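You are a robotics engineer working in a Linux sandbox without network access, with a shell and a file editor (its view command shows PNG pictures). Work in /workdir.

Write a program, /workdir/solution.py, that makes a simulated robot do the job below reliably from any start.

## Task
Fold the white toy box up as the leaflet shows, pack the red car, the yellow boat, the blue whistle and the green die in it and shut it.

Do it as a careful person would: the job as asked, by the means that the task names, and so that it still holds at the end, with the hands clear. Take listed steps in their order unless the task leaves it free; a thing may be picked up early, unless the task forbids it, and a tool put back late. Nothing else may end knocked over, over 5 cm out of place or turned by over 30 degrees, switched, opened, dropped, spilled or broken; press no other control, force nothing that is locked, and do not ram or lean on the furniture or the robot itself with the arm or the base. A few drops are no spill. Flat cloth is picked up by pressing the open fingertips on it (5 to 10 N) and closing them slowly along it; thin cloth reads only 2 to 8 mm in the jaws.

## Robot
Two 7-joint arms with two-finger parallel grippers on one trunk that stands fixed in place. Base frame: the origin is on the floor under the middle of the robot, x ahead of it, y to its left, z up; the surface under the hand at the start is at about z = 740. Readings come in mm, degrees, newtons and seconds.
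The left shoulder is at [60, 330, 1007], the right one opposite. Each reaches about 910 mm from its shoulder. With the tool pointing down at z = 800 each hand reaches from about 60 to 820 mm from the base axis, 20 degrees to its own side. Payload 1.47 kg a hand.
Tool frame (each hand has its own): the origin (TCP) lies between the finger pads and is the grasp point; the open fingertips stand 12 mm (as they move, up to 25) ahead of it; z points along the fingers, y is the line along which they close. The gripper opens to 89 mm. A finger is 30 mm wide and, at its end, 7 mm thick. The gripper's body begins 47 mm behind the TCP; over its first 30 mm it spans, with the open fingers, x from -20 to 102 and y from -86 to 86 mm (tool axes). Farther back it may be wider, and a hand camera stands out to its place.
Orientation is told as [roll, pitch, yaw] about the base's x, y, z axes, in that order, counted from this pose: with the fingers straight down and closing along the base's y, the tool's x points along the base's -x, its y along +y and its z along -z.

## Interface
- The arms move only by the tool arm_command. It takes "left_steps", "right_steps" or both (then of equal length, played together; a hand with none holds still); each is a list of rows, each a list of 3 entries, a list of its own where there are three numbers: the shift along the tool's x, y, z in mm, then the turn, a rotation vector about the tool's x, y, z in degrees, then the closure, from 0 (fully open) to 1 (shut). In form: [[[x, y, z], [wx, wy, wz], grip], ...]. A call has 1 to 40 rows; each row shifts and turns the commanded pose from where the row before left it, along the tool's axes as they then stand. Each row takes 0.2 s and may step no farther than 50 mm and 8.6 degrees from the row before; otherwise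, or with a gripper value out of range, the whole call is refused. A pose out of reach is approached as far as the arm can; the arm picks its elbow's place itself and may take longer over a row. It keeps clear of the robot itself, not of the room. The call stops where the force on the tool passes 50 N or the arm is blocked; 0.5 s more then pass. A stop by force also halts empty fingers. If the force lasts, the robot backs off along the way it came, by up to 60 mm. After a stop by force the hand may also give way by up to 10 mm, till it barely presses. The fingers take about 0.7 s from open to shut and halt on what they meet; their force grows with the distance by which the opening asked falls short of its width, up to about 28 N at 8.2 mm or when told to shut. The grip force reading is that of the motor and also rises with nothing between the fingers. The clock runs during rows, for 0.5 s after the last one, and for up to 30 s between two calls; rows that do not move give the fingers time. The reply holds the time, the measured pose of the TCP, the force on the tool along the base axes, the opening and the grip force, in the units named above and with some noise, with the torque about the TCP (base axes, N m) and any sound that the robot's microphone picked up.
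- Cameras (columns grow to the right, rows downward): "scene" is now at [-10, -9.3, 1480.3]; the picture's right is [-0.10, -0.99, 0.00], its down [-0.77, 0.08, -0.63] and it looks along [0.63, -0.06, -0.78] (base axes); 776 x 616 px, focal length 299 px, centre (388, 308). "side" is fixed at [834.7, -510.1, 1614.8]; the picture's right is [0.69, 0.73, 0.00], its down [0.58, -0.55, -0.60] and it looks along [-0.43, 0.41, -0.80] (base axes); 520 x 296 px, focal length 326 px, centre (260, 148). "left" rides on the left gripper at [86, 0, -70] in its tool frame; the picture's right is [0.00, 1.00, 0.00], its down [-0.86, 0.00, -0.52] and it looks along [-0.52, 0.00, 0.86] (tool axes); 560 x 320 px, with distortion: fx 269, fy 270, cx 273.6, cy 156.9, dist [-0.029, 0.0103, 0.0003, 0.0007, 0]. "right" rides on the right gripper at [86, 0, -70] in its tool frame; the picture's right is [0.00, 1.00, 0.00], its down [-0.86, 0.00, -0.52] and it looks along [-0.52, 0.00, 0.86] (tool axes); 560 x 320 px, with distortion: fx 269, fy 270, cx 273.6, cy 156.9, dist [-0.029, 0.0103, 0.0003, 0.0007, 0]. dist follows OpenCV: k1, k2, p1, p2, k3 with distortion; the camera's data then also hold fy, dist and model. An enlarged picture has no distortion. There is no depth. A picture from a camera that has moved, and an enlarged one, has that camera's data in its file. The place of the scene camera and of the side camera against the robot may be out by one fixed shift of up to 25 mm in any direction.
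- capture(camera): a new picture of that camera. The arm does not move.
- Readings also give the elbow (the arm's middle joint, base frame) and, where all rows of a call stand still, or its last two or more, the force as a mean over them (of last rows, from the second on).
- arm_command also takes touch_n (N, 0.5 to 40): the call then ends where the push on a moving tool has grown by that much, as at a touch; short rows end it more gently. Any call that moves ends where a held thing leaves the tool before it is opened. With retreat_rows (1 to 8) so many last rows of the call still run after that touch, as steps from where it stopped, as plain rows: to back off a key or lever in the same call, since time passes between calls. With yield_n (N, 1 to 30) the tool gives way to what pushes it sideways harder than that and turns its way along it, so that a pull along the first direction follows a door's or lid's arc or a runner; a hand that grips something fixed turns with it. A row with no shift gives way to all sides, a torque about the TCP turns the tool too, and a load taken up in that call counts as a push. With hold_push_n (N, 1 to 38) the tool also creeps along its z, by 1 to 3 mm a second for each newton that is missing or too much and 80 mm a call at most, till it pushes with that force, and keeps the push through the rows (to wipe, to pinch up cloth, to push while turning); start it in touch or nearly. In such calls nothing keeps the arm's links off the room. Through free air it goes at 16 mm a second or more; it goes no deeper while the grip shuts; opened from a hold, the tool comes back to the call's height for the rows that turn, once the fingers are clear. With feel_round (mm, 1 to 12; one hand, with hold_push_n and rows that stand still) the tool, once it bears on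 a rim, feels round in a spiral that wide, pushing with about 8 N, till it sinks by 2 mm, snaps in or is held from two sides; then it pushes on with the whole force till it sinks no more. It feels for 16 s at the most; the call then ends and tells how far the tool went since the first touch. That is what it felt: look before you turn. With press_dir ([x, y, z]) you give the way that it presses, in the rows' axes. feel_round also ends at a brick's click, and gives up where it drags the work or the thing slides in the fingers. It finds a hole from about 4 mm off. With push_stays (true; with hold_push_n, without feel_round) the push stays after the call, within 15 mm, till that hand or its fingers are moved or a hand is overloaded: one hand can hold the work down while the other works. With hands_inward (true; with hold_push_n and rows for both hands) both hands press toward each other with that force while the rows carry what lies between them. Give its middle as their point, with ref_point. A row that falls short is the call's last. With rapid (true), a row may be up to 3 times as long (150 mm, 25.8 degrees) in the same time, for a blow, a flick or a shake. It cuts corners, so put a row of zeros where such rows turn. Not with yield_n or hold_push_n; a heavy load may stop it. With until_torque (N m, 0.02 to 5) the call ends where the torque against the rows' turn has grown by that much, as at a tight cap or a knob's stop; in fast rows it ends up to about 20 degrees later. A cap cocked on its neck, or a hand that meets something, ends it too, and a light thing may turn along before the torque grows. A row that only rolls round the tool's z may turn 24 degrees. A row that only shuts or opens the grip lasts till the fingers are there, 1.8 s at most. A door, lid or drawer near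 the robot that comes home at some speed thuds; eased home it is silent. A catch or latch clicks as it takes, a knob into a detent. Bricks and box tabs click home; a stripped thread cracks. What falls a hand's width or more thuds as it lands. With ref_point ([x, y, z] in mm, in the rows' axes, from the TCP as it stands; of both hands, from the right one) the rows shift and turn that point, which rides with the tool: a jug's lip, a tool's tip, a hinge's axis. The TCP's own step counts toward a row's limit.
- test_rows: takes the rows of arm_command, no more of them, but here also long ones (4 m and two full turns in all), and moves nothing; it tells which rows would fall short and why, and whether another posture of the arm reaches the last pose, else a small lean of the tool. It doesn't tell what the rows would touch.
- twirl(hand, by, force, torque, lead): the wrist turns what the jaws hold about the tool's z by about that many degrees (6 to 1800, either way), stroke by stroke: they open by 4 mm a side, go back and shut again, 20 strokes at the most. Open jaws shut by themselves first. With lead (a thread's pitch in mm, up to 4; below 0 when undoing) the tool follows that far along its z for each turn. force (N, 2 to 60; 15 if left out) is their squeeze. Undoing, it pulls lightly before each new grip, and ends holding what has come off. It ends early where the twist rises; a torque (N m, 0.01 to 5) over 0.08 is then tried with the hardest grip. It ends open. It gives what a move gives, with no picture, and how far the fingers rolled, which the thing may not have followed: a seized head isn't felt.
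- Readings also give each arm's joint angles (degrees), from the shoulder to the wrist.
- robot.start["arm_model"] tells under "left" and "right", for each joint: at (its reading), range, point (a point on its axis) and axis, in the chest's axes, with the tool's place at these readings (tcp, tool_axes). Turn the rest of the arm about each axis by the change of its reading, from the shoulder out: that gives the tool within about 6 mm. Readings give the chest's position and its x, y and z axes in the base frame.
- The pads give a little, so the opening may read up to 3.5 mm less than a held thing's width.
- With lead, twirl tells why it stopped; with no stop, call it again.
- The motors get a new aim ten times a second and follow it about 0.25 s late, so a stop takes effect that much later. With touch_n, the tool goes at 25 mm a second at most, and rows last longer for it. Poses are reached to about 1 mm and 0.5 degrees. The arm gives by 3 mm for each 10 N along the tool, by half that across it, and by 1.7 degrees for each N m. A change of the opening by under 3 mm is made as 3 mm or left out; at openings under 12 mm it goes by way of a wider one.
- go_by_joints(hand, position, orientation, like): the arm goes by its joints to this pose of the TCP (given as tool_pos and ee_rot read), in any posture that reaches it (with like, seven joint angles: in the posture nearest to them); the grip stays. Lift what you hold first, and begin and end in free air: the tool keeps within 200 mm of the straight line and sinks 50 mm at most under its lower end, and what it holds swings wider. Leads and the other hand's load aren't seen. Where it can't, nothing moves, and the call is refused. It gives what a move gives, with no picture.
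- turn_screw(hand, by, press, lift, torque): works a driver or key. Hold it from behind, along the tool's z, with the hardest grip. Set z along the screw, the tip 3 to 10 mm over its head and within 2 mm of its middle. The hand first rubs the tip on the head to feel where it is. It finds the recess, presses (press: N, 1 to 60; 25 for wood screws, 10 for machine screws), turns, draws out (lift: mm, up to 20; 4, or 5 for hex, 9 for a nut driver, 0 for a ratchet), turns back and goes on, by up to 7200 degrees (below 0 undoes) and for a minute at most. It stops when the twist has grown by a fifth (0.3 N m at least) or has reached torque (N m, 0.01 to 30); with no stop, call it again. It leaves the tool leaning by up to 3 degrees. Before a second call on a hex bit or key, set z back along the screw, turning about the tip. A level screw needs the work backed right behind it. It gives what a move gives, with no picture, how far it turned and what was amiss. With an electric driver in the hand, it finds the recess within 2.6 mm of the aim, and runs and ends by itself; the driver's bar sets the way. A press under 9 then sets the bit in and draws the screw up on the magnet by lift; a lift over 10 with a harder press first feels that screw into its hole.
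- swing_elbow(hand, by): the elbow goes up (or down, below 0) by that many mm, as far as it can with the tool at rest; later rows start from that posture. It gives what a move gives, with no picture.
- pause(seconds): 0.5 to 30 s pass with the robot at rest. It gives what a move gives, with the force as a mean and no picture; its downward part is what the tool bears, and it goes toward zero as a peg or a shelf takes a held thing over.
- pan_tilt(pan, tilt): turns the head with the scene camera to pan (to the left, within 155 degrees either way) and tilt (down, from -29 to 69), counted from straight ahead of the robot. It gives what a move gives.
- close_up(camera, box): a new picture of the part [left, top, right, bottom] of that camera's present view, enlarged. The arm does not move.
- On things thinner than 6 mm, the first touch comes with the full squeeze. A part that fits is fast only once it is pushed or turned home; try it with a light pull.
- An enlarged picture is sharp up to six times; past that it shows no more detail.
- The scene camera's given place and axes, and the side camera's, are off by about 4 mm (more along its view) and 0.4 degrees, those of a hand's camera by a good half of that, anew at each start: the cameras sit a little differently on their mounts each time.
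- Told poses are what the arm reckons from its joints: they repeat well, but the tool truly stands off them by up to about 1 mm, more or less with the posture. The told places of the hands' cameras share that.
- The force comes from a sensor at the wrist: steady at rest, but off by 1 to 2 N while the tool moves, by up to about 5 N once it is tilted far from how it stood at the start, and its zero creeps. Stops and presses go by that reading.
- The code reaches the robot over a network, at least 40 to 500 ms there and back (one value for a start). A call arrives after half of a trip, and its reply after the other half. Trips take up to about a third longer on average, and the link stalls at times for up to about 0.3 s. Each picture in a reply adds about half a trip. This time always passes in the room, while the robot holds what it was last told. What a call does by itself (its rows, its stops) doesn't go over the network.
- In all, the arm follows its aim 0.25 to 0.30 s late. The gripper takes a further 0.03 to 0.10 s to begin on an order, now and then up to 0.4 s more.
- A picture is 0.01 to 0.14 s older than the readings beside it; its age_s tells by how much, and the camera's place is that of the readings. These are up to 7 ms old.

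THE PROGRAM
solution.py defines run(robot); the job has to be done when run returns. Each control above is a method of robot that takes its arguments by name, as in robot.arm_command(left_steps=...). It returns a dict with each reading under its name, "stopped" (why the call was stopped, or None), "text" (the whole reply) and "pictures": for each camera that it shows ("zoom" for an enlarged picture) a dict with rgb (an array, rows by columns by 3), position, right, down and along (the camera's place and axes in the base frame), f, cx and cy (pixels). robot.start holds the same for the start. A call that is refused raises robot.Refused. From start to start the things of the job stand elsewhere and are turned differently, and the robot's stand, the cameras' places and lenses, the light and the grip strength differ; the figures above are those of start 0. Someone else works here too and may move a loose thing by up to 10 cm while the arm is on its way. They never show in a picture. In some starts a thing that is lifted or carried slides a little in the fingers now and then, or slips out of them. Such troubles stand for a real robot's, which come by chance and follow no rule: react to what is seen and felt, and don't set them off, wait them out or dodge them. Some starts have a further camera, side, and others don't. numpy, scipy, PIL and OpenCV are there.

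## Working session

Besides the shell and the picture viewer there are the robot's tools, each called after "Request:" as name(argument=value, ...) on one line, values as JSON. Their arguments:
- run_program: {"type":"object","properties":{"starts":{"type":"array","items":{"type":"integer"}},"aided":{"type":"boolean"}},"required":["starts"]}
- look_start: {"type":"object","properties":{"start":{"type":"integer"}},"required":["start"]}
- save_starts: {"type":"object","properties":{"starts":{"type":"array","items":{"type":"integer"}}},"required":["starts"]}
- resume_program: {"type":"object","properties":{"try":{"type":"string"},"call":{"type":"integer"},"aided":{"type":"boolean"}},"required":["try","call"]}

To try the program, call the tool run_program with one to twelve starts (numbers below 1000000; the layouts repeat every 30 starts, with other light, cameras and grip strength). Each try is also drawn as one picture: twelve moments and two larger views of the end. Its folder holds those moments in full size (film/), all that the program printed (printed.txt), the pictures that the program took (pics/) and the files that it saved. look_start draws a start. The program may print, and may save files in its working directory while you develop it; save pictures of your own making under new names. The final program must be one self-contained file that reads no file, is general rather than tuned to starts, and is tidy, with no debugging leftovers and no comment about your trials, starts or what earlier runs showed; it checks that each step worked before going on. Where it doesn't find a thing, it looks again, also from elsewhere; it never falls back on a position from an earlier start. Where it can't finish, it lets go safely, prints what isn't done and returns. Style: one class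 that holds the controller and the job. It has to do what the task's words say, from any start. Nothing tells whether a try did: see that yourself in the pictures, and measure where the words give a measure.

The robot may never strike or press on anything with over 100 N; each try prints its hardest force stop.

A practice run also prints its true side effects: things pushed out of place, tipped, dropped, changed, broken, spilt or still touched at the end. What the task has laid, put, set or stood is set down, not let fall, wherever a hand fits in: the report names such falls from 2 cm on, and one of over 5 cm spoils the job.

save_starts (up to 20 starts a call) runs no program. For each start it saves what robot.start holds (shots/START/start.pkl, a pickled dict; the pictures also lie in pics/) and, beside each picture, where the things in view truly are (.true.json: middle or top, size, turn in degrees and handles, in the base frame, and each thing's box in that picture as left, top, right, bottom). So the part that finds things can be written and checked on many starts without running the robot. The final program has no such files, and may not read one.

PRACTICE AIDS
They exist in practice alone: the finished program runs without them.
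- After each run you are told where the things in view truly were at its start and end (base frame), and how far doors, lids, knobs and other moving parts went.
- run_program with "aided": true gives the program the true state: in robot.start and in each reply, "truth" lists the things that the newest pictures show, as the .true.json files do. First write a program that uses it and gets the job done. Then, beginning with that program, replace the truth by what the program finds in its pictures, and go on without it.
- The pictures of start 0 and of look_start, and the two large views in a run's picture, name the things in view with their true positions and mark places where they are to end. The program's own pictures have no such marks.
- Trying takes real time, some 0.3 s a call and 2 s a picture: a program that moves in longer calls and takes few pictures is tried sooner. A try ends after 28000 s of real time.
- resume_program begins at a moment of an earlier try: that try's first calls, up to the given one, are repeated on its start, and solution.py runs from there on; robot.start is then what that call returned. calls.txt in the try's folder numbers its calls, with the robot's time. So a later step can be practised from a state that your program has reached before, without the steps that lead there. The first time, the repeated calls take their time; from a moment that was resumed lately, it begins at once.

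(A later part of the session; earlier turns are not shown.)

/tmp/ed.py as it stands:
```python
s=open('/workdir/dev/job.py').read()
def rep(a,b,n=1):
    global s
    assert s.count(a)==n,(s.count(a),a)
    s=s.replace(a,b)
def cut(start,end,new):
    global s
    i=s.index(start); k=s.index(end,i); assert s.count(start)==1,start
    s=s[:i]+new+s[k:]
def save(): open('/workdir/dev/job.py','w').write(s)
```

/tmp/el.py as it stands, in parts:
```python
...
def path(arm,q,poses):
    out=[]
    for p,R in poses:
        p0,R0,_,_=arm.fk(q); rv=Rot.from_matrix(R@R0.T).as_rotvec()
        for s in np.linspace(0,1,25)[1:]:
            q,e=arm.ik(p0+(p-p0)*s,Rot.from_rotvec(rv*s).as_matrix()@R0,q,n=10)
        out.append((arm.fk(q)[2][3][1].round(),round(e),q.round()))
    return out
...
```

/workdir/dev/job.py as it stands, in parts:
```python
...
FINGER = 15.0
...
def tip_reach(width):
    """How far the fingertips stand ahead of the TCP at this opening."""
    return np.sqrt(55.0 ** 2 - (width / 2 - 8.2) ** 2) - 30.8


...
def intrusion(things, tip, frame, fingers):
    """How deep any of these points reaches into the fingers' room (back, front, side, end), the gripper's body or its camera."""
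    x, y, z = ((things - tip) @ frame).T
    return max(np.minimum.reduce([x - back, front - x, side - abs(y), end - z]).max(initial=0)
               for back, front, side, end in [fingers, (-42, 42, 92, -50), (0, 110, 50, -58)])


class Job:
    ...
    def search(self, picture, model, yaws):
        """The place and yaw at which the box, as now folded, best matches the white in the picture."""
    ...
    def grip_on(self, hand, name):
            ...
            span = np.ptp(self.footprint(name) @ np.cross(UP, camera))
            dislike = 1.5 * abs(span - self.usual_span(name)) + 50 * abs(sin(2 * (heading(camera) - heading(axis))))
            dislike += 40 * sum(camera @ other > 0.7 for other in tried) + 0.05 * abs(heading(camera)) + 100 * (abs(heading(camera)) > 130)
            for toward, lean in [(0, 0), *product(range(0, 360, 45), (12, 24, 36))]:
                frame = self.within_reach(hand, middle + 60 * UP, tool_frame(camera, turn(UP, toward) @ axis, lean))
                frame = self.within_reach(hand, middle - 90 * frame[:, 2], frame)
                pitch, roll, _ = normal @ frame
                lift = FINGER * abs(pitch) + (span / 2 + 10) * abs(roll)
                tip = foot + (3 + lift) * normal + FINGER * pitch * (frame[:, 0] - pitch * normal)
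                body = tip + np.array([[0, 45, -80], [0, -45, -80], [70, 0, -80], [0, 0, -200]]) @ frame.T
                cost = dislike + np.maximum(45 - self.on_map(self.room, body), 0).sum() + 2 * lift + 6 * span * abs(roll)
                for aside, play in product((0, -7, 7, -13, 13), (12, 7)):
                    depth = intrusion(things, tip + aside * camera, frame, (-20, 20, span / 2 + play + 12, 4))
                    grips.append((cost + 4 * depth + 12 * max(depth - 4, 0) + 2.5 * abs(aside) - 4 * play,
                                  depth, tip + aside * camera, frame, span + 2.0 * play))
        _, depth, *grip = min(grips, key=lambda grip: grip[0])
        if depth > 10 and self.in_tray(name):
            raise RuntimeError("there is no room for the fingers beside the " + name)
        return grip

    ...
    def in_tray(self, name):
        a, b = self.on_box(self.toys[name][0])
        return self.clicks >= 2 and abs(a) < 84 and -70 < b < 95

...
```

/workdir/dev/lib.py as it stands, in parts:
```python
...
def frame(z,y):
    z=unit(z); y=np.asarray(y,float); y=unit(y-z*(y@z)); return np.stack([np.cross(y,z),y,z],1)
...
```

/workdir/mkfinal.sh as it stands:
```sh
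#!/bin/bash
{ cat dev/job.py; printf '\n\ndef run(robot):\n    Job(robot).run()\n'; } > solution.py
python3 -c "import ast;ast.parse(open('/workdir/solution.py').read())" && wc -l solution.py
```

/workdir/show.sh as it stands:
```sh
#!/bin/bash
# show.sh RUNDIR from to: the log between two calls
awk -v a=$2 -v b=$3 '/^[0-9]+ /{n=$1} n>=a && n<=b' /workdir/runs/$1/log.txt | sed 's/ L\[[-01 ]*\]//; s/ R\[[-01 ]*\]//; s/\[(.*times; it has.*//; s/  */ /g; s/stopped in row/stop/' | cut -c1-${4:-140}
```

```bash
cd /workdir; d=runs/083_start103; grep -n -i "stop\|trying\|force" $d/log.txt | cut -c1-220 | head -20
```

```text
7:7 20s r[-19.8  18.8   2.4] w0.0 e250 L[0 0 0] R[0 0 1]   stopped in row 9 (right hand): the force on the tool changed by as muc 
49:56 90s r[168.5 324.2   8.1] w25.7 e305 L[0 0 0] R[0 0 0]   stopped in row 8 (right hand): the force on the tool changed by as muc 
65:76 115s l[ 216.9 -259.6    1.3] w19.9 e313 L[0 0 0] R[0 0 0]   stopped in row 6 (left hand): the force on the tool changed by as much 
240:252 483s l[ 20.2 -60.6  17.2] w26.1 e280 L[ 1 -1  0] R[-1 -1  4] Rs=87 Lfe=90 in=120 Ls=87 fw=90 top=31  stopped in row 1 (left hand): the held thing left the tool; the comman 
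246:258 492s l[ 20.6 -68.8  16.3] w14.8 e283 L[0 0 0] R[0 0 0] Rs=88 in=124 Ls=88 top=42 box[373  54 741] -179/0 stopped in row 1 (left hand): the held thing left the tool; the comman 
320:329 642s r[-143.6  212.4    0.1] w0.0 e313 L[0 1 3] R[ 0 -1  2]   stopped in row 3 (right hand): the force on the tool passed its limit  
321:Trying again: the right hand did not get there: stopped in row 3 (right hand): the force on the tool passed its limit at 50 N (the readings are from after the stop); the commanded pose is now the measured one
423:Trying again: let go on purpose
459:Trying again: let go on purpose
475:479 935s r[-33.   24.5   4.3] w53.0 e210 L[0 0 0] R[ 0 -1  0]  box[386  52 741] -177/0 stopped in row 9 (right hand): the force on the tool changed by as muc 
495:Trying again: let go on purpose
511:517 998s r[33.9 28.  10.3] w23.8 e224 L[0 0 0] R[-1 -1  1]   stopped in row 10 (right hand): the force on the tool changed by as mu 
531:Trying again: let go on purpose
547:555 1059s l[-41.1 -35.9   2.9] w19.9 e286 L[0 1 0] R[0 0 0]   stopped in row 6 (left hand): the force on the tool changed by as much 
```

```bash
cd /workdir; ./show.sh 083_start103 310 345 130; echo; grep -n "passed its limit" runs/082_start57/log.txt runs/079_start73/log.txt | cut -c1-120
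```

```text
310 605s pause L[-3 2 35] 
311 608s r[ -0.1 321. 15.6] w0.0 e308 L[-4 3 36] flap=81 
312 610s r[ -0.8 321.5 219.3] w0.0 e247 L[-3 2 35] 
313 612s go_by_joints r[ 17.2 361.2 280. ] w0.0 e334 L[-3 2 35] 
314 614s l[ 0.9 163.9 23. ] w0.0 e206 box[383 32 788] 180/40 
315 616s l[ 0.9 162.7 219.8] w0.0 e278 
316 619s go_by_joints l[ 15.9 -265.1 279.9] w0.0 e335 
 SEE 317 scene 0.92 [383.9 48.8 270. ] tilt=41 fw=90 top=92 in=90 flap=80 ns=92 nfe=90 nbe=88 fs=90 ffe=90 fbe=89
STEP 8 at call 317, 619s: fold the near wing
 SEE 318 scene 0.92 [383.9 48.8 270. ] tilt=41 fw=90 top=92 in=90 flap=80 ns=92 nfe=90 nbe=88 fs=89 ffe=90 fbe=89
319 625s go_by_joints l[ 44.9 169. 219.3] w0.0 e246 
320 628s l[ 44.5 168.3 7.2] w0.0 e171 
321 630s l[ 44.4 168.4 2.2] w0.0 e172 L[-4 2 29] Lbe=86 box[383 31 788] 180/40 
322 631s l[ 44.4 168.4 2.1] w0.0 e172 L[-4 2 36] box[383 31 788] 180/41 
 SEE 323 scene 0.88 [383.9 48.6 269.9] tilt=41 fw=90 top=92 in=90 flap=81 ns=92 nfe=90 nbe=88 fs=90 ffe=90 fbe=89
324 634s go_by_joints r[-147. 211.6 219.1] w0.0 e368 L[-4 2 35] 
325 636s r[-147.8 211.1 3.8] w0.0 e316 L[-4 2 36] 
326 638s r[-147.6 210.5 0. ] w0.0 e314 L[-4 2 35] 
327 639s r[-147.7 210.7 -0.1] w0.0 e314 L[-4 2 35] R[0 1 2] 
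328 640s r[-146.7 211.4 0. ] w0.0 e313 L[-4 2 35] R[-2 1 4] 
329 642s r[-143.6 212.4 0.1] w0.0 e313 L[0 1 3] R[ 0 -1 2] stop 3 (right hand): the force on the tool passed its limit 
Trying again: the right hand did not get there: stop 3 (right hand): the force on the tool passed its limit at 50 N (the readings 
330 643s r[-143.6 211.9 0.3] w11.7 e313 L[-1 1 4] R[0 1 2] box[384 31 788] 180/40 
331 645s r[-143.3 212. 59.2] w12.1 e346 L[0 0 3] 
332 646s l[ 45. 168.5 16.1] w0.0 e178 
333 648s r[-142. 212.8 219.5] w12.1 e367 
334 650s go_by_joints r[ 16. 361.2 279.9] w12.1 e334 
335 652s l[ 45.1 167.8 220.3] w0.0 e255 L[ 0 -2 -1] 
336 655s go_by_joints l[ 16. -264.9 280.3] w0.0 e334 
 SEE 337 scene 0.92 [384.5 48.3 270. ] tilt=41 fw=90 top=92 in=90 flap=80 ns=92 nfe=90 nbe=88 fs=89 ffe=90 fbe=87
338 659s go_by_joints l[ 44.7 168.1 219.2] w0.0 e246 
339 661s l[ 46.1 168.4 7.3] w0.0 e169 
340 663s l[ 46. 168.5 2.5] w0.0 e170 L[-4 1 29] 
341 664s l[ 45.9 168.5 2.4] w0.0 e171 L[-4 2 35] box[384 31 788] 180/41 
342 664s close_up L[-4 2 35] box[384 30 788] 180/41 
 SEE 342 scene 0.88 [384.4 48.2 269.9] tilt=41 fw=90 top=92 in=90 flap=80 ns=90 nfe=90 nbe=88 fs=90 ffe=90 fbe=87
343 667s go_by_joints r[-148.1 210.2 219.2] w12.1 e369 L[-4 2 36] 
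344 670s r[-145.9 213. 3.6] w0.0 e317 L[-4 2 35] 
345 672s r[-146.3 213.9 0.1] w0.0 e314 L[-4 2 35] 

runs/082_start57/log.txt:425:445 723s r[-146.6  210.3    0.9] w0.0 e294 L[-1  2  3] R[0 0 0]  box[473  33 787] 179/39 st
runs/082_start57/log.txt:426:Trying again: the right hand did not get there: stopped in row 2 (right hand): the force on
runs/079_start73/log.txt:81:93 121s r[-155.6   19.6    0.1] w0.0 e261 L[0 2 3] R[0 0 0]  box[417 -34 741] -160/0 stopped
runs/079_start73/log.txt:82:Trying again: the right hand did not get there: stopped in row 3 (right hand): the force on 
```

```bash
cd /workdir; cat dev/aid.py | head -120; grep -n -i "edge" runs/083_start103/log.txt | head
```

```text
np.set_printoptions(precision=1, suppress=True, linewidth=220)
SHORT={'right side':'Rs','left side':'Ls','front wall':'fw','wall top':'top','inner wall':'in','back wall':'bw','lid':'lid','lid flap':'flap','left lid wing':'Lw','right lid wing':'Rw','left front ear':'Lfe','right front ear':'Rfe','left back ear':'Lbe','right back ear':'Rbe'}
MINE={'floor':'tilt','front wall':'fw','wall top':'top','inner wall':'in','back wall':'bw','lid':'lid','flap':'flap','near side':'ns','far side':'fs','near front ear':'nfe','far front ear':'ffe','near back ear':'nbe','far back ear':'fbe','near wing':'nw','far wing':'fw_'}
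KEEP=('table','mount','gains','toys','box','edge','clicks','aim','width','pressed')
import pickle,base64,zlib,os
class Aid(Job):
    """dev: the job with a log; the truth is only printed, never used"""
    def __init__(s,robot):
        s.T={}; s.n=0; s.shown={}; s.sup=0
        super().__init__(robot); s.note(robot.start)
    def note(s,r):
        for t in r.get('truth') or []: s.T[t['name'].replace('white toy box ','')]=t
    def call(s,control,**a):
        if s.n>=getattr(s,'cap',9999): raise KeyboardInterrupt
        r=super().call(control,**a); s.n+=1; s.note(r)
        extra=[(k[:40],str(r[k])[:120]) for k in r if k not in ('stopped','text','truth','pictures','clock','chest position','chest axes','head pan, tilt') and not k.startswith(('left_','right_')) and 'joints allow' not in k and not k.startswith('stop')]
        hs=[h for h in HANDS if h+'_steps' in a or a.get('hand')==h]
        txt=''
        for h in hs:
            t=s.tip(h)
            if hasattr(s,'centre'): t=np.array([(t-s.centre)@v for v in (s.across,s.along,UP)])
            txt+=' %s%s w%.1f e%.0f'%(h[0],t,s.state[h+'_gripper_width'],abs(s.state[h+'_elbow'][1]))
        ch={SHORT[k]:t['now'] for k,t in s.T.items() if 'now' in t and abs(t['now']-s.shown.get(k,0))>.9}
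        for k,t in s.T.items():
            if 'now' in t and SHORT[k] in ch: s.shown[k]=t['now']
        b=s.T.get('white toy box'); bt=''
        if b and (b['centre'],b['yaw'],b['tilt'])!=s.shown.get('box'): s.shown['box']=(b['centre'],b['yaw'],b['tilt']); bt='box%s %.0f/%.0f'%(np.array(b['centre']).astype(int),b['yaw'],b['tilt'])
        if control not in('capture','close_up') or ch or bt:
            print('%d %.0fs%s%s L%s R%s'%(s.n,s.state['clock'],'' if control=='arm_command' else ' '+control,txt,s.force('left').round().astype(int),s.force('right').round().astype(int)),' '.join('%s=%.0f'%kv for kv in ch.items()),bt,(r.get('stopped') or '')[:70],extra or '')
        return r
    def angles(s):
        print('ANGLES',' '.join('%s=%.1f'%(SHORT[k],s.T[k]['now']) for k in SHORT if k in s.T))
    def support(s,picture,model):
        v=super().support(picture,model)
        if 1:
            b=s.T.get('white toy box'); err=''
            if b and model['floor']<5: err='err%s'%np.array([model['x']-b['centre'][0],model['y']-b['centre'][1],(model['yaw']-90-b['yaw']+180)%360-180])
            print('  SEE %d %s %.2f'%(s.n,picture['camera'],v),np.array([model[k] for k in POSE]),err,' '.join('%s=%.0f'%(MINE[k],model[k]) for k in PANELS if abs(model[k])>2))
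            im=picture['rgb'].copy(); e=s.edges(picture,model,1.5)
            for q,w in zip(e['pixel'],e['strength']): cv2.circle(im,tuple(((q-.5)*16).astype(int)),24,(0,200,0) if w>.5 else (255,0,0),-1,cv2.LINE_AA,4)
            cv2.imwrite('fit%03d.jpg'%s.n,im[:,:,::-1])
        return v
    def sightings(s,picture,name,near,radius):
        bl=super().sightings(picture,name,near,radius); t=s.T.get(name)
        if bl: print('  TOY %d %s %s misfit %s'%(s.n,picture['camera'],name,' '.join('%.2f'%b[0] for b in bl[:2])),np.array(s.on_box(bl[0][1])),'' if not t else 'err%s'%np.r_[bl[0][1][:2]-t['centre'][:2],(heading(bl[0][2])-t['yaw']+90)%180-90])
        else: print('  TOY none',name)
        return bl
    def save(s,i):
        d={k:v for k,v in s.__dict__.items() if k not in('robot','state','T','shown','n','span') and not k.startswith('rim')}
        d['overview']={k:(v*0 if k in('rgb','white') else v) for k,v in s.overview.items()}
        d['grid']=None; d['room']=s.room.clip(0,250).astype(np.uint8)
        open('state%02d.txt'%i,'w').write(base64.b64encode(zlib.compress(pickle.dumps(d))).decode())
    def load(s,text):
        s.__dict__.update(pickle.loads(zlib.decompress(base64.b64decode(text)))); s.grid=s.ground((100,-700),(1100,700),4.0); s.room=s.room.astype(np.float32); s.seen=dict(s.box); s.leeway={h:max((lambda ys:ys[(ys>300)&(s.room[0]<1)].min(initial=700))(s.grid[0,:,1]*np.sign(SHOULDER[h][1]))-480,5.) for h in HANDS}
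    def steps(s):
        def wrap(i,name,step):
            def go():
                print('STEP %d at call %d, %.0fs: %s'%(i,s.n,s.state['clock'],name),flush=True)
                try: step()
                except RuntimeError: raise
                except Exception:
                    import traceback; print('Error',traceback.format_exc()[-600:]); raise
                s.save(i+1)
                if i==0:
                    print('  table %.1f edge %.0f mount'%(s.table,s.edge),np.array([s.mount[k] for k in MOUNT]),'goal',s.work_place())
                    cv2.imwrite('room.png',s.room.clip(0,255).astype(np.uint8)[::-1,::-1])
            return name,go
        return [wrap(i,*st) for i,st in enumerate(super().steps()) if s.span[0]<=i<=s.span[1]]
    def play(s,first=0,last=99):
        s.span=(first,last); s.run()


def staged(robot,body):
    """dev: log to a file so that the reply stays short"""
    import contextlib,traceback
    with open('log.txt','w') as f, contextlib.redirect_stdout(f):
        j=Aid(robot)
        try: body(j)
        except KeyboardInterrupt: print('Error: cap')
        except Exception:
            print(traceback.format_exc()[-700:])
            try: j.box_picture(j.box)
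            except Exception: pass
        j.angles()
    print(''.join(open('log.txt').readlines()[-2:]))
def run(robot): staged(robot,body)
37:  table 740.7 edge 212 mount [ 20.7 -14.9   7.8  -0.1  -0.1  -0.1] goal {'x': np.float64(374.0), 'y': np.float64(50.0), 'yaw': np.float64(-90.0)}
```

```bash
cd /workdir; cat > /tmp/dp.py <<'E'
import re,glob,os
rows=[]
for d in sorted(glob.glob('runs/0[678]*')):
    f=d+'/log.txt'
    if not os.path.exists(f): continue
    t=open(f).read()
    m=re.search(r'edge (\d+)',t)
    i=t.find('STEP 8 ')
    if not m or i<0: continue
    k=t.find('STEP 9 ',i)
    s=t[i:k]
    x=re.search(r'SEE \d+ scene \S+ \[ *([\d.]+)',s)
    if not x: continue
    rows.append((float(x[1])-int(m[1]),d[5:],s.count('passed its limit'),s.count('Trying'),len(re.findall(r'^\d+ ',s,re.M)),float(x[1])))
for r in sorted(rows): print('%.0f %s stop=%d try=%d calls=%d x=%.0f'%r)
E
python3 /tmp/dp.py | awk '{printf "%s | ", $0; if (NR%3==0) print ""}' | head -50
```

```text
97 078_start31 stop=0 try=0 calls=28 x=507 | 97 063_start3 stop=0 try=0 calls=28 x=509 | 98 078_start77 stop=0 try=0 calls=29 x=508 | 
99 061_start8 stop=0 try=0 calls=24 x=509 | 100 082_start59 stop=0 try=0 calls=29 x=560 | 100 061_start15 stop=0 try=0 calls=25 x=560 | 
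100 083_start59 stop=0 try=0 calls=29 x=560 | 101 063_start8 stop=0 try=0 calls=28 x=511 | 101 078_start62 stop=0 try=0 calls=29 x=511 | 
101 061_start1 stop=0 try=0 calls=24 x=511 | 101 073_start35 stop=0 try=0 calls=29 x=561 | 102 061_start17 stop=0 try=0 calls=24 x=510 | 
102 063_start10 stop=0 try=0 calls=29 x=512 | 102 073_start18 stop=0 try=0 calls=29 x=512 | 102 061_start5 stop=0 try=0 calls=24 x=562 | 
102 078_start68 stop=0 try=0 calls=29 x=512 | 102 079_start93 stop=0 try=0 calls=28 x=512 | 102 078_start63 stop=0 try=0 calls=30 x=512 | 
103 079_start72 stop=0 try=0 calls=28 x=513 | 103 083_start105 stop=0 try=0 calls=30 x=564 | 103 061_start10 stop=0 try=0 calls=24 x=513 | 
103 079_start78 stop=0 try=0 calls=27 x=513 | 103 063_start17 stop=0 try=0 calls=27 x=511 | 103 061_start3 stop=0 try=0 calls=25 x=515 | 
104 079_start65 stop=0 try=0 calls=29 x=565 | 104 073_start47 stop=0 try=0 calls=28 x=514 | 104 082_start107 stop=0 try=0 calls=28 x=514 | 
104 083_start107 stop=0 try=0 calls=29 x=514 | 105 082_start105 stop=0 try=0 calls=28 x=566 | 105 073_start42 stop=0 try=0 calls=28 x=515 | 
105 083_start52 stop=0 try=0 calls=30 x=517 | 105 078_start70 stop=0 try=0 calls=29 x=515 | 105 082_start52 stop=0 try=0 calls=29 x=517 | 
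105 078_start44 stop=0 try=0 calls=29 x=566 | 105 079_start75 stop=0 try=0 calls=30 x=566 | 105 073_start31 stop=0 try=0 calls=30 x=515 | 
106 073_start14 stop=0 try=0 calls=27 x=566 | 106 063_start12 stop=0 try=0 calls=30 x=518 | 117 083_start99 stop=0 try=0 calls=28 x=476 | 
120 061_start9 stop=0 try=0 calls=24 x=479 | 122 078_start39 stop=0 try=0 calls=29 x=481 | 122 079_start64 stop=0 try=0 calls=29 x=484 | 
123 073_start34 stop=0 try=0 calls=29 x=483 | 123 083_start94 stop=0 try=0 calls=28 x=483 | 123 073_start39 stop=0 try=0 calls=29 x=482 | 
124 082_start94 stop=0 try=0 calls=29 x=484 | 125 079_start69 stop=0 try=0 calls=28 x=485 | 125 082_start99 stop=0 try=0 calls=28 x=484 | 
151 078_start60 stop=0 try=0 calls=28 x=511 | 152 082_start96 stop=0 try=0 calls=29 x=510 | 152 078_start71 stop=0 try=0 calls=26 x=511 | 
153 063_start11 stop=0 try=0 calls=27 x=513 | 154 082_start50 stop=0 try=0 calls=27 x=514 | 154 079_start76 stop=0 try=0 calls=28 x=514 | 
154 083_start96 stop=0 try=0 calls=27 x=513 | 154 082_start56 stop=0 try=0 calls=28 x=516 | 154 082_start58 stop=0 try=0 calls=28 x=516 | 
154 063_start7 stop=0 try=0 calls=28 x=514 | 154 061_start7 stop=0 try=0 calls=22 x=514 | 155 073_start16 stop=0 try=0 calls=27 x=517 | 
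155 078_start46 stop=0 try=0 calls=29 x=514 | 155 079_start90 stop=0 try=0 calls=27 x=517 | 155 083_start50 stop=0 try=0 calls=27 x=515 | 
156 073_start49 stop=0 try=0 calls=28 x=516 | 156 078_start67 stop=0 try=0 calls=28 x=518 | 157 083_start56 stop=0 try=0 calls=27 x=519 | 
157 083_start58 stop=0 try=0 calls=27 x=519 | 158 061_start19 stop=0 try=0 calls=23 x=518 | 158 079_start66 stop=0 try=0 calls=29 x=518 | 
159 079_start79 stop=0 try=0 calls=27 x=519 | 161 079_start73 stop=0 try=0 calls=26 x=371 | 163 082_start57 stop=2 try=1 calls=42 x=474 | 
166 083_start57 stop=0 try=0 calls=25 x=477 | 169 073_start43 stop=0 try=0 calls=27 x=381 | 170 082_start103 stop=0 try=0 calls=26 x=382 | 
171 061_start13 stop=16 try=6 calls=211 x=381 | 172 083_start103 stop=2 try=1 calls=44 x=384 | 174 063_start13 stop=0 try=0 calls=27 x=384 | 
```

```bash
cd /workdir; ./show.sh 082_start57 439 446 130; echo; ./show.sh 079_start73 86 94 130; echo;  grep -B4 "passed its limit" runs/061_start13/log.txt | grep -v Trying | cut -c1-110 | head -50
```

```text
439 714s go_by_joints l[ 44.5 169.1 217.3] w0.0 e232 
440 716s l[ 44.2 167.5 7.3] w0.0 e196 
441 718s l[ 44.2 167. 1.3] w0.0 e198 L[-7 5 33] Lbe=86 box[473 33 787] 179/40 
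 SEE 442 scene 0.89 [474.2 49.9 269.1] tilt=40 fw=90 top=91 in=90 bw=-2 lid=4 flap=82 ns=91 nfe=90 nbe=90 fs=90 ffe=90 fbe=87
443 720s go_by_joints r[-146. 212. 217.5] w0.0 e281 L[-7 4 33] 
444 722s r[-147.6 210.2 2.9] w0.0 e293 L[-7 5 33] 
445 723s r[-146.6 210.3 0.9] w0.0 e294 L[-1 2 3] box[473 33 787] 179/39 stop 2 (right hand): the force on the tool passed its limi
Trying again: the right hand did not get there: stop 2 (right hand): the force on the tool passed its limit at 50 N (the readings 
446 724s r[-146.3 209.8 0.9] w11.7 e294 L[-2 1 3] R[0 1 2] 

86 112s l[ 50.8 -40.9 2. ] w0.0 e288 L[-3 2 27] 
87 113s l[ 50.7 -40.9 2. ] w0.0 e291 L[-2 1 34] 
 SEE 88 scene 0.96 [415.8 -33.3 290.2] err[-0.2 0.7 0.2] 
89 115s go_by_joints r[-157.3 20.2 139.3] w36.9 e275 L[-2 0 34] 
90 118s r[-157.7 18.4 4. ] w0.0 e260 L[-4 2 37] 
91 119s r[-158.1 19.7 0.4] w0.0 e261 L[-3 2 37] 
92 120s r[-157.4 19.9 0.1] w0.0 e261 L[-3 2 37] R[ 1 -1 3] 
93 121s r[-155.6 19.6 0.1] w0.0 e261 L[0 2 3] box[417 -34 741] -160/0 stop 3 (right hand): the force on the tool passed its limit 
Trying again: the right hand did not get there: stop 3 (right hand): the force on the tool passed its limit at 50 N (the readings 
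94 122s r[-154.1 19.1 0.2] w11.7 e261 L[0 1 4] R[-2 1 3] 

89 113s go_by_joints r[-157.6   19.3  140.6] w32.8 e275 L[-5  2 36] R[0 0 0]    
90 115s r[-157.2   20.7    3. ] w0.0 e260 L[-5  2 36] R[0 0 0]    
91 116s r[-157.4   21.1   -1. ] w0.0 e261 L[-5  2 36] R[0 0 0]    
92 117s r[-157.3   21.1   -1. ] w0.0 e261 L[-5  2 36] R[ 0 -2  4]    
93 118s r[-152.8   20.8   -1. ] w0.0 e261 L[-1  1  4] R[-1  0  2]  box[417 -34 741] -160/0 stopped in row 3 (r
--
100 127s r[-137.7   20.8    9.9] w0.0 e262 L[2 0 4] R[0 0 0]    
101 128s r[-157.    19.5    3.2] w0.0 e263 L[1 0 5] R[0 0 0]  box[428 -33 741] -161/0  
102 129s r[-157.4   19.7   -0.8] w0.0 e264 L[0 1 5] R[0 0 0]    
103 130s r[-157.1   19.8   -1. ] w0.0 e264 L[1 1 5] R[-1  0  4]    
104 131s r[-155.    20.2   -1.1] w0.0 e264 L[0 0 2] R[0 0 0]   stopped in row 3 (right hand): the force on the
--
124 161s go_by_joints r[-157.6   19.2  140.2] w12.1 e288 L[-3  1 35] R[0 0 0]    
125 163s r[-157.3   20.7    2.5] w0.0 e287 L[-4  1 34] R[0 0 0]    
126 164s r[-157.9   20.5   -0.5] w0.0 e290 L[-3  1 34] R[0 0 0]    
127 165s r[-157.7   20.4   -0.8] w0.0 e290 L[-2  0 33] R[-2  0  4]    
128 166s r[-154.1   21.3   -0.7] w0.0 e292 L[-2  1  6] R[0 0 0]  box[434 -34 741] -162/0 stopped in row 3 (rig
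--
136 176s r[-135.4   19.7   12.5] w0.0 e293 L[2 1 5] R[0 0 0] Rs=1 box[447 -32 741] -163/0  
137 177s r[-157.2   20.4    3.7] w0.0 e284 L[0 1 6] R[0 0 0]    
138 178s r[-157.7   20.7   -0.6] w0.0 e288 L[1 0 5] R[0 0 0]    
139 179s r[-157.6   20.8   -0.8] w0.0 e288 L[0 1 5] R[-1 -2  5]    
140 180s r[-154.3   20.3   -0.7] w0.0 e291 L[1 0 3] R[0 0 1]   stopped in row 3 (right hand): the force on the
--
399 687s go_by_joints r[-145.6  212.1  218.8] w0.0 e368 L[-5  4 36] R[1 0 0] bw=40   
400 690s r[-146.3  212.     3.1] w0.0 e318 L[-5  3 37] R[1 0 0]    
401 691s r[-146.   212.6   -0.5] w0.0 e315 L[-5  4 37] R[1 0 0]    
402 692s r[-146.   212.4   -0.7] w0.0 e315 L[-5  3 36] R[1 0 1]    
403 693s r[-142.7  212.3   -1. ] w0.0 e314 L[-1  2  4] R[-1  0  2]  box[381  34 787] -179/39 stopped in row 3 
--
417 711s r[-116.9  211.7   12.5] w0.0 e311 L[2 0 4] R[0 0 0]    
418 712s r[-146.8  212.4    3.4] w0.0 e318 L[2 0 4] R[0 0 0]    
419 713s r[-146.1  212.5   -0.5] w0.0 e315 L[2 0 4] R[1 0 0]    
420 714s r[-146.7  212.3   -0.8] w0.0 e315 L[2 0 4] R[ 1 -1  2]    
421 715s r[-140.9  213.1   -0.8] w0.0 e313 L[1 0 2] R[1 0 0]   stopped in row 3 (right hand): the force on the
--
436 739s go_by_joints r[-147.4  211.2  213.9] w12.1 e334 L[-2 -2 35] R[0 0 0]    
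437 743s r[-147.   212.7    2.2] w0.0 e302 L[-3 -1 36] R[0 0 0] bw=37 Ls=90   
438 744s r[-147.1  212.5   -0.6] w0.0 e301 L[-3 -2 36] R[1 0 0]    
439 744s r[-146.9  212.4   -0.7] w0.0 e301 L[-3 -1 36] R[ 2 -1  1]    
440 746s r[-142.4  213.    -0.6] w0.0 e299 L[-1  1  4] R[-1 -2  3] Rw=0 box[388  36 785] -175/37 stopped in ro
--
445 752s r[-121.8  211.8    3.9] w0.0 e297 L[1 0 4] R[1 0 0] Rw=1 box[396  40 782] -172/35  
446 753s r[-146.1  212.5    3. ] w0.0 e302 L[1 0 4] R[0 0 0]  box[395  40 782] -172/35  
447 754s r[-147.4  212.3   -0.8] w0.0 e301 L[1 0 4] R[0 0 0]    
448 755s r[-147.3  212.2   -0.9] w0.0 e301 L[1 0 4] R[ 0 -1  3]    
449 756s r[-140.7  212.8   -0.8] w0.0 e299 L[0 0 2] R[0 0 0]   stopped in row 3 (right hand): the force on the
450 758s r[-145.8  211.6    3.2] w0.0 e302 L[-1  0  1] R[0 0 0]    
451 759s r[-147.3  212.5   -0.4] w0.0 e301 L[-1  0  2] R[1 0 0]    
452 760s r[-146.9  212.2   -0.6] w0.0 e301 L[-1  0  1] R[ 0 -1  2]    
```

```bash
cd /workdir; grep -l "passed its limit" runs/0[6-8]*/log.txt | head -20
```

```text
runs/061_start13/log.txt
runs/061_start17/log.txt
runs/061_start7/log.txt
runs/061_start8/log.txt
runs/063_start13/log.txt
runs/067_start13/log.txt
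runs/068_start13/log.txt
runs/072_start13/log.txt
runs/073_start31/log.txt
runs/073_start40/log.txt
runs/079_start73/log.txt
runs/082_start57/log.txt
runs/083_start103/log.txt
runs/083_start107/log.txt
```

```bash
cd /workdir; cp dev/job.py dev/job_083.py; cat > /tmp/e1.py <<'E'
exec(open('/tmp/ed.py').read())
rep("tip = foot + (3 + lift) * normal + FINGER * pitch * (frame[:, 0] - pitch * normal)","tip = foot + (1 + lift) * normal + FINGER * pitch * (frame[:, 0] - pitch * normal)")
rep("""                    depth = intrusion(things, tip + aside * camera, frame, (-20, 20, span / 2 + play + 12, 4))
                    grips.append((cost + 4 * depth + 12 * max(depth - 4, 0) + 2.5 * abs(aside) - 4 * play,
                                  depth, tip + aside * camera, frame, span + 2.0 * play))
""","""                    opening = span + 2.0 * play
                    # The fingertips advance as the jaws close.
                    place = tip + aside * camera - frame[:, 2] * (tip_reach(span) - tip_reach(opening))
                    depth = intrusion(things, place, frame, (-20, 20, opening / 2 + 12, 4))
                    grips.append((cost + 4 * depth + 12 * max(depth - 4, 0) + 2.5 * abs(aside) - 4 * play, depth, place, frame, opening))
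""")
rep("if depth > 10 and self.in_tray(name):","if depth > 6 and self.in_tray(name):")
save()
E
python3 /tmp/e1.py; cat /tmp/g3.py; cat /tmp/ld.py; python3 /tmp/g3.py 2>&1 | tail -12 | cut -c1-200
```

```text
# old against new grips on the toys of the saved runs
exec(open('/tmp/ld.py').read())
old={}; exec(open('/workdir/dev/job_080.py').read(),old)
import os
n=d=0
for run in sorted(glob.glob('/workdir/runs/079_*')+glob.glob('/workdir/runs/082_*')):
  for st in (1,11):
    if not os.path.exists(run+'/state%02d.txt'%st): continue
    j=load(os.path.basename(run),st); j.grips=[]
    o=old['Job'](R); o.__dict__.update(j.__dict__)
    for name in TOYS:
        h=j.nearest_hand(j.toys[name][0]); a=j.grip_on(h,name); b=o.grip_on(h,name); n+=1
        ang=np.degrees(np.linalg.norm(Rotation.from_matrix(a[1].T@b[1]).as_rotvec()))
        if np.linalg.norm(a[0]-b[0])>1 or ang>1 or abs(a[2]-b[2])>1: d+=1; print(run[-11:],st,name,a[0]-b[0],'%.0f deg'%ang,'w %.0f/%.0f'%(a[2],b[2]),np.array(j.on_box(j.toys[name][0])))
print(d,'of',n)
import sys,pickle,zlib,base64,numpy as np,cv2,glob,time
np.set_printoptions(precision=1,suppress=True,linewidth=200)
exec(open('/workdir/dev/job.py').read())
class R: start=pickle.load(open('/workdir/shots/0/start.pkl','rb'))
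def load(run,n):
    st=open('/workdir/runs/%s/state%02d.txt'%(run,n)).read()
    j=Job(R); j.__dict__.update(pickle.loads(zlib.decompress(base64.b64decode(st)))); j.grid=j.ground((100,-700),(1100,700),4.0); j.room=j.room.astype(np.float32)
    return j
082_start58 11 red car [-2.3 -1.5  3.1] 0 deg w 76/76 [ 98.2 460.5]
082_start59 1 red car [-0.6 -1.3  3.6] 0 deg w 76/76 [ 89.3 338.3]
082_start59 1 green die [-0.6 -0.8 -0.6] 0 deg w 44/44 [-55.  426.5]
082_start59 11 red car [ 0.1 -1.2  3.7] 0 deg w 76/76 [-14.6 592.2]
082_start59 11 green die [-0.6 -0.8 -0.6] 0 deg w 44/44 [ 95.3 612.8]
082_start94 1 red car [0.  0.  3.8] 0 deg w 76/76 [-159.3  341.7]
082_start94 11 red car [0.  0.  3.8] 0 deg w 76/76 [-86.2 389.8]
082_start96 1 red car [0.  0.  3.8] 0 deg w 76/76 [-159.3  -37.5]
082_start96 11 red car [0.  0.  3.8] 0 deg w 76/76 [ -69.3 -267.7]
082_start99 1 red car [0.  0.  3.8] 0 deg w 76/76 [197.2 245.8]
082_start99 11 red car [0.  0.  3.8] 0 deg w 76/76 [183.  367.8]
53 of 192
```

```bash
cd /workdir; ./mkfinal.sh; cp solution.py dev/final_084.py; cp dev/job.py dev/job_084.py; python3 -m pyflakes solution.py 2>/dev/null | head
```

```text
1439 solution.py
```

Request:
run_program(starts=[130,131,132,133,134,135,136,137,138,139,140,147], aided=false)

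```text
start 130: the program ran to its end; ended at 976 s after 550 calls; force stops 0; side effects: none; picture: runs/084_start130/film.png
truly, at the start (base frame, mm): white toy box middle [590.0, 180.0, 741.0], turned 151.0 degrees; red car middle [652.0, 471.0, 749.0], turned -91.0 degrees; white toy box inside top [589.0, 179.0, 742.0], turned 151.0 degrees; yellow boat middle [560.0, -195.0, 750.0], turned -119.0 degrees; blue whistle middle [704.0, -267.0, 748.0], turned 70.0 degrees; green die middle [581.0, 395.0, 750.0], turned 11.0 degrees; white toy box lid flap middle [451.0, -67.0, 741.0], turned to 0.0 degrees (shut 90.0, open 0.0); white toy box right lid wing middle [404.0, 59.0, 741.0], turned to 0.0 degrees (shut 90.0, open 0.0); white toy box lid middle [495.0, 12.0, 741.0], turned to 0.0 degrees (shut 90.0, open 0.0); white toy box right side middle [492.0, 235.0, 741.0], turned to -0.0 degrees (shut 90.0, open 0.0); white toy box right back ear middle [445.0, 150.0, 741.0], turned to 0.0 degrees (shut 90.0, open 0.0); white toy box left lid wing middle [583.0, -41.0, 741.0], turned to 0.0 degrees (shut 90.0, open 0.0); white toy box right front ear middle [541.0, 321.0, 741.0], turned to -0.0 degrees (shut 90.0, open 0.0); white toy box back wall middle [542.0, 94.0, 741.0], turned to -0.0 degrees (shut 90.0, open 0.0); white toy box front wall middle [638.0, 266.0, 741.0], turned to -0.0 degrees (shut 90.0, open 0.0); white toy box left back ear middle [639.0, 40.0, 741.0], turned to 0.0 degrees (shut 90.0, open 0.0)
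truly, at the end (base frame, mm): white toy box middle [515.0, 66.0, 741.0], turned -179.0 degrees; red car middle [534.0, 101.0, 751.0], turned -1.0 degrees; white toy box inside top [515.0, 65.0, 742.0], turned -179.0 degrees; yellow boat middle [483.0, 26.0, 752.0], turned -86.0 degrees; blue whistle middle [551.0, 39.0, 750.0], turned 70.0 degrees; green die middle [472.0, 103.0, 752.0], turned 0.0 degrees; white toy box wall top middle [514.0, 136.0, 793.0], turned to 89.4 degrees (shut 90.0, open 0.0); white toy box right front ear middle [457.0, 135.0, 767.0], turned to 89.6 degrees (shut 90.0, open 0.0); white toy box front wall middle [514.0, 138.0, 767.0], turned to 89.5 degrees (shut 90.0, open 0.0); white toy box inner wall middle [514.0, 133.0, 767.0], turned to 89.8 degrees (shut 90.0, open 0.0); white toy box lid flap middle [514.0, 130.0, 768.0], turned to 86.3 degrees (shut 90.0, open 0.0); white axle pin middle [553.0, -489.0, 759.0], turned 0.0 degrees; white toy box left front ear middle [571.0, 137.0, 767.0], turned to 89.6 degrees (shut 90.0, open 0.0); white toy box right lid wing middle [432.0, 62.0, 771.0], turned to 89.9 degrees (shut 90.0, open 0.0); white toy box right side middle [429.0, 65.0, 767.0], turned to 89.9 degrees (shut 90.0, open 0.0); white toy box lid middle [515.0, 60.0, 791.0], turned to 93.6 degrees (shut 90.0, open 0.0)
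truly, parts that move: white toy box lid flap turns from 90 (shut) to 0 (open) degrees: 0 at the start, 0 to 138.9 on the way, 86.3 at the end; white toy box right lid wing turns from 90 (shut) to 0 (open) degrees: 0 at the start, -0.2 to 152.4 on the way, 89.9 at the end; white toy box lid turns from 90 (shut) to 0 (open) degrees: 0 at the start, -0.7 to 93.6 on the way, 93.6 at the end; white toy box right side turns from 90 (shut) to 0 (open) degrees: -0 at the start, -0 to 146.7 on the way, 89.9 at the end; white toy box right back ear turns from 90 (shut) to 0 (open) degrees: 0 at the start, -21.3 to 155 on the way, 89.8 at the end; white toy box left lid wing turns from 90 (shut) to 0 (open) degrees: 0 at the start, 0 to 153.6 on the way, 91.1 at the end; white toy box right front ear turns from 90 (shut) to 0 (open) degrees: -0 at the start, -21.3 to 152.6 on the way, 89.6 at the end; white toy box back wall turns from 90 (shut) to 0 (open) degrees: -0 at the start, -1.4 to 90.6 on the way, 87.6 at the end
The box is folded, packed and shut.

start 131: the program ran to its end; ended at 1017 s after 515 calls; force stops 0; side effects: none; picture: runs/084_start131/film.png
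truly, at the start (base frame, mm): white toy box middle [526.0, 55.0, 741.0], turned -150.0 degrees; red car middle [775.0, 404.0, 749.0], turned 167.0 degrees; white toy box inside top [526.0, 54.0, 742.0], turned -150.0 degrees; yellow boat middle [439.0, -158.0, 750.0], turned 104.0 degrees; blue whistle middle [806.0, -176.0, 748.0], turned 62.0 degrees; green die middle [467.0, 384.0, 750.0], turned -172.0 degrees; white toy box right back ear middle [477.0, -85.0, 741.0], turned to 0.0 degrees (shut 90.0, open 0.0); white toy box right lid wing middle [533.0, -166.0, 741.0], turned to 0.0 degrees (shut 90.0, open 0.0); white toy box right side middle [428.0, 0.0, 741.0], turned to -0.0 degrees (shut 90.0, open 0.0); white toy box inner wall middle [449.0, 190.0, 741.0], turned to -0.0 degrees (shut 90.0, open 0.0); white toy box back wall middle [574.0, -30.0, 741.0], turned to -0.0 degrees (shut 90.0, open 0.0); white toy box wall top middle [463.0, 165.0, 741.0], turned to -0.0 degrees (shut 90.0, open 0.0); white toy box front wall middle [477.0, 141.0, 741.0], turned to -0.0 degrees (shut 90.0, open 0.0); white toy box lid middle [621.0, -112.0, 741.0], turned to 0.0 degrees (shut 90.0, open 0.0); white toy box left front ear middle [574.0, 197.0, 741.0], turned to -0.0 degrees (shut 90.0, open 0.0); white toy box right front ear middle [380.0, 86.0, 741.0], turned to -0.0 degrees (shut 90.0, open 0.0)
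truly, at the end (base frame, mm): white toy box middle [509.0, 56.0, 741.0], turned -180.0 degrees; white toy box inside top [509.0, 55.0, 742.0], turned -180.0 degrees; yellow boat middle [478.0, 32.0, 752.0], turned 87.0 degrees; blue whistle middle [548.0, 33.0, 750.0], turned 63.0 degrees; green die middle [467.0, 97.0, 752.0], turned -90.0 degrees; white toy box wall top middle [509.0, 126.0, 793.0], turned to 89.4 degrees (shut 90.0, open 0.0); white toy box right front ear middle [452.0, 125.0, 766.0], turned to 89.6 degrees (shut 90.0, open 0.0); white axle pin middle [503.0, -489.0, 759.0], turned 0.0 degrees; white toy box front wall middle [509.0, 128.0, 767.0], turned to 89.5 degrees (shut 90.0, open 0.0); white toy box lid flap middle [509.0, 119.0, 772.0], turned to 87.7 degrees (shut 90.0, open 0.0); white toy box inner wall middle [509.0, 123.0, 767.0], turned to 89.8 degrees (shut 90.0, open 0.0); white axle pin middle [551.0, -489.0, 759.0], turned 180.0 degrees; yellow felt plug middle [422.0, -545.0, 753.0], turned -90.0 degrees; white toy box left front ear middle [566.0, 126.0, 767.0], turned to 89.6 degrees (shut 90.0, open 0.0); white toy box right lid wing middle [427.0, 53.0, 773.0], turned to 91.4 degrees (shut 90.0, open 0.0); white toy box right side middle [424.0, 55.0, 767.0], turned to 91.0 degrees (shut 90.0, open 0.0)
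truly, parts that move: white toy box right back ear turns from 90 (shut) to 0 (open) degrees: 0 at the start, -25.8 to 152 on the way, 89.5 at the end; white toy box right lid wing turns from 90 (shut) to 0 (open) degrees: 0 at the start, 0 to 154.5 on the way, 91.4 at the end; white toy box right side turns from 90 (shut) to 0 (open) degrees: -0 at the start, -0 to 148.3 on the way, 91 at the end; white toy box inner wall turns from 90 (shut) to 0 (open) degrees: -0 at the start, -0 to 133.1 on the way, 89.8 at the end; white toy box back wall turns from 90 (shut) to 0 (open) degrees: -0 at the start, -1.3 to 90.5 on the way, 87.7 at the end; white toy box wall top turns from 90 (shut) to 0 (open) degrees: -0 at the start, -2.9 to 90.4 on the way, 89.4 at the end; white toy box front wall turns from 90 (shut) to 0 (open) degrees: -0 at the start, -0.1 to 91 on the way, 89.5 at the end; white toy box lid turns from 90 (shut) to 0 (open) degrees: 0 at the start, -1.1 to 92.4 on the way, 92.1 at the end
The box is folded, packed and shut.

start 132: the program ran to its end; ended at 1034 s after 561 calls; force stops 0; side effects: none; picture: runs/084_start132/film.png
truly, at the start (base frame, mm): white toy box middle [553.0, 47.0, 741.0], turned -171.0 degrees; red car middle [541.0, 370.0, 749.0], turned 126.0 degrees; white toy box inside top [553.0, 46.0, 742.0], turned -171.0 degrees; yellow boat middle [698.0, -386.0, 750.0], turned 34.0 degrees; blue whistle middle [650.0, -324.0, 748.0], turned 177.0 degrees; green die middle [518.0, 260.0, 750.0], turned 82.0 degrees; white toy box inner wall middle [530.0, 200.0, 741.0], turned to -0.0 degrees (shut 90.0, open 0.0); white toy box wall top middle [534.0, 172.0, 741.0], turned to -0.0 degrees (shut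 90.0, open 0.0); white toy box front wall middle [538.0, 144.0, 741.0], turned to -0.0 degrees (shut 90.0, open 0.0); white toy box right front ear middle [428.0, 128.0, 741.0], turned to -0.0 degrees (shut 90.0, open 0.0); white toy box right lid wing middle [481.0, -163.0, 741.0], turned to 0.0 degrees (shut 90.0, open 0.0); white toy box left front ear middle [649.0, 162.0, 741.0], turned to -0.0 degrees (shut 90.0, open 0.0); white toy box right side middle [442.0, 30.0, 741.0], turned to -0.0 degrees (shut 90.0, open 0.0); white toy box right back ear middle [458.0, -66.0, 741.0], turned to 0.0 degrees (shut 90.0, open 0.0); white toy box lid flap middle [596.0, -233.0, 741.0], turned to 0.0 degrees (shut 90.0, open 0.0); white toy box lid middle [582.0, -144.0, 741.0], turned to 0.0 degrees (shut 90.0, open 0.0)
truly, at the end (base frame, mm): white toy box middle [516.0, 55.0, 741.0], turned -179.0 degrees; red car middle [536.0, 86.0, 751.0], turned -180.0 degrees; white toy box inside top [516.0, 54.0, 742.0], turned -179.0 degrees; yellow boat middle [489.0, 14.0, 752.0], turned -86.0 degrees; blue whistle middle [547.0, 32.0, 750.0], turned 89.0 degrees; green die middle [473.0, 93.0, 752.0], turned 180.0 degrees; white toy box wall top middle [515.0, 125.0, 793.0], turned to 94.4 degrees (shut 90.0, open 0.0); white toy box right front ear middle [458.0, 124.0, 767.0], turned to 89.6 degrees (shut 90.0, open 0.0); white toy box front wall middle [515.0, 127.0, 767.0], turned to 89.5 degrees (shut 90.0, open 0.0); white toy box lid flap middle [515.0, 119.0, 771.0], turned to 87.5 degrees (shut 90.0, open 0.0); white toy box inner wall middle [515.0, 122.0, 767.0], turned to 84.8 degrees (shut 90.0, open 0.0); white toy box left front ear middle [572.0, 126.0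, 767.0], turned to 89.6 degrees (shut 90.0, open 0.0); white toy box right lid wing middle [434.0, 52.0, 773.0], turned to 90.9 degrees (shut 90.0, open 0.0); white toy box right side middle [430.0, 54.0, 767.0], turned to 89.8 degrees (shut 90.0, open 0.0); white toy box lid middle [516.0, 49.0, 793.0], turned to 92.3 degrees (shut 90.0, open 0.0); white axle pin middle [553.0, -540.0, 759.0], turned 0.0 degrees
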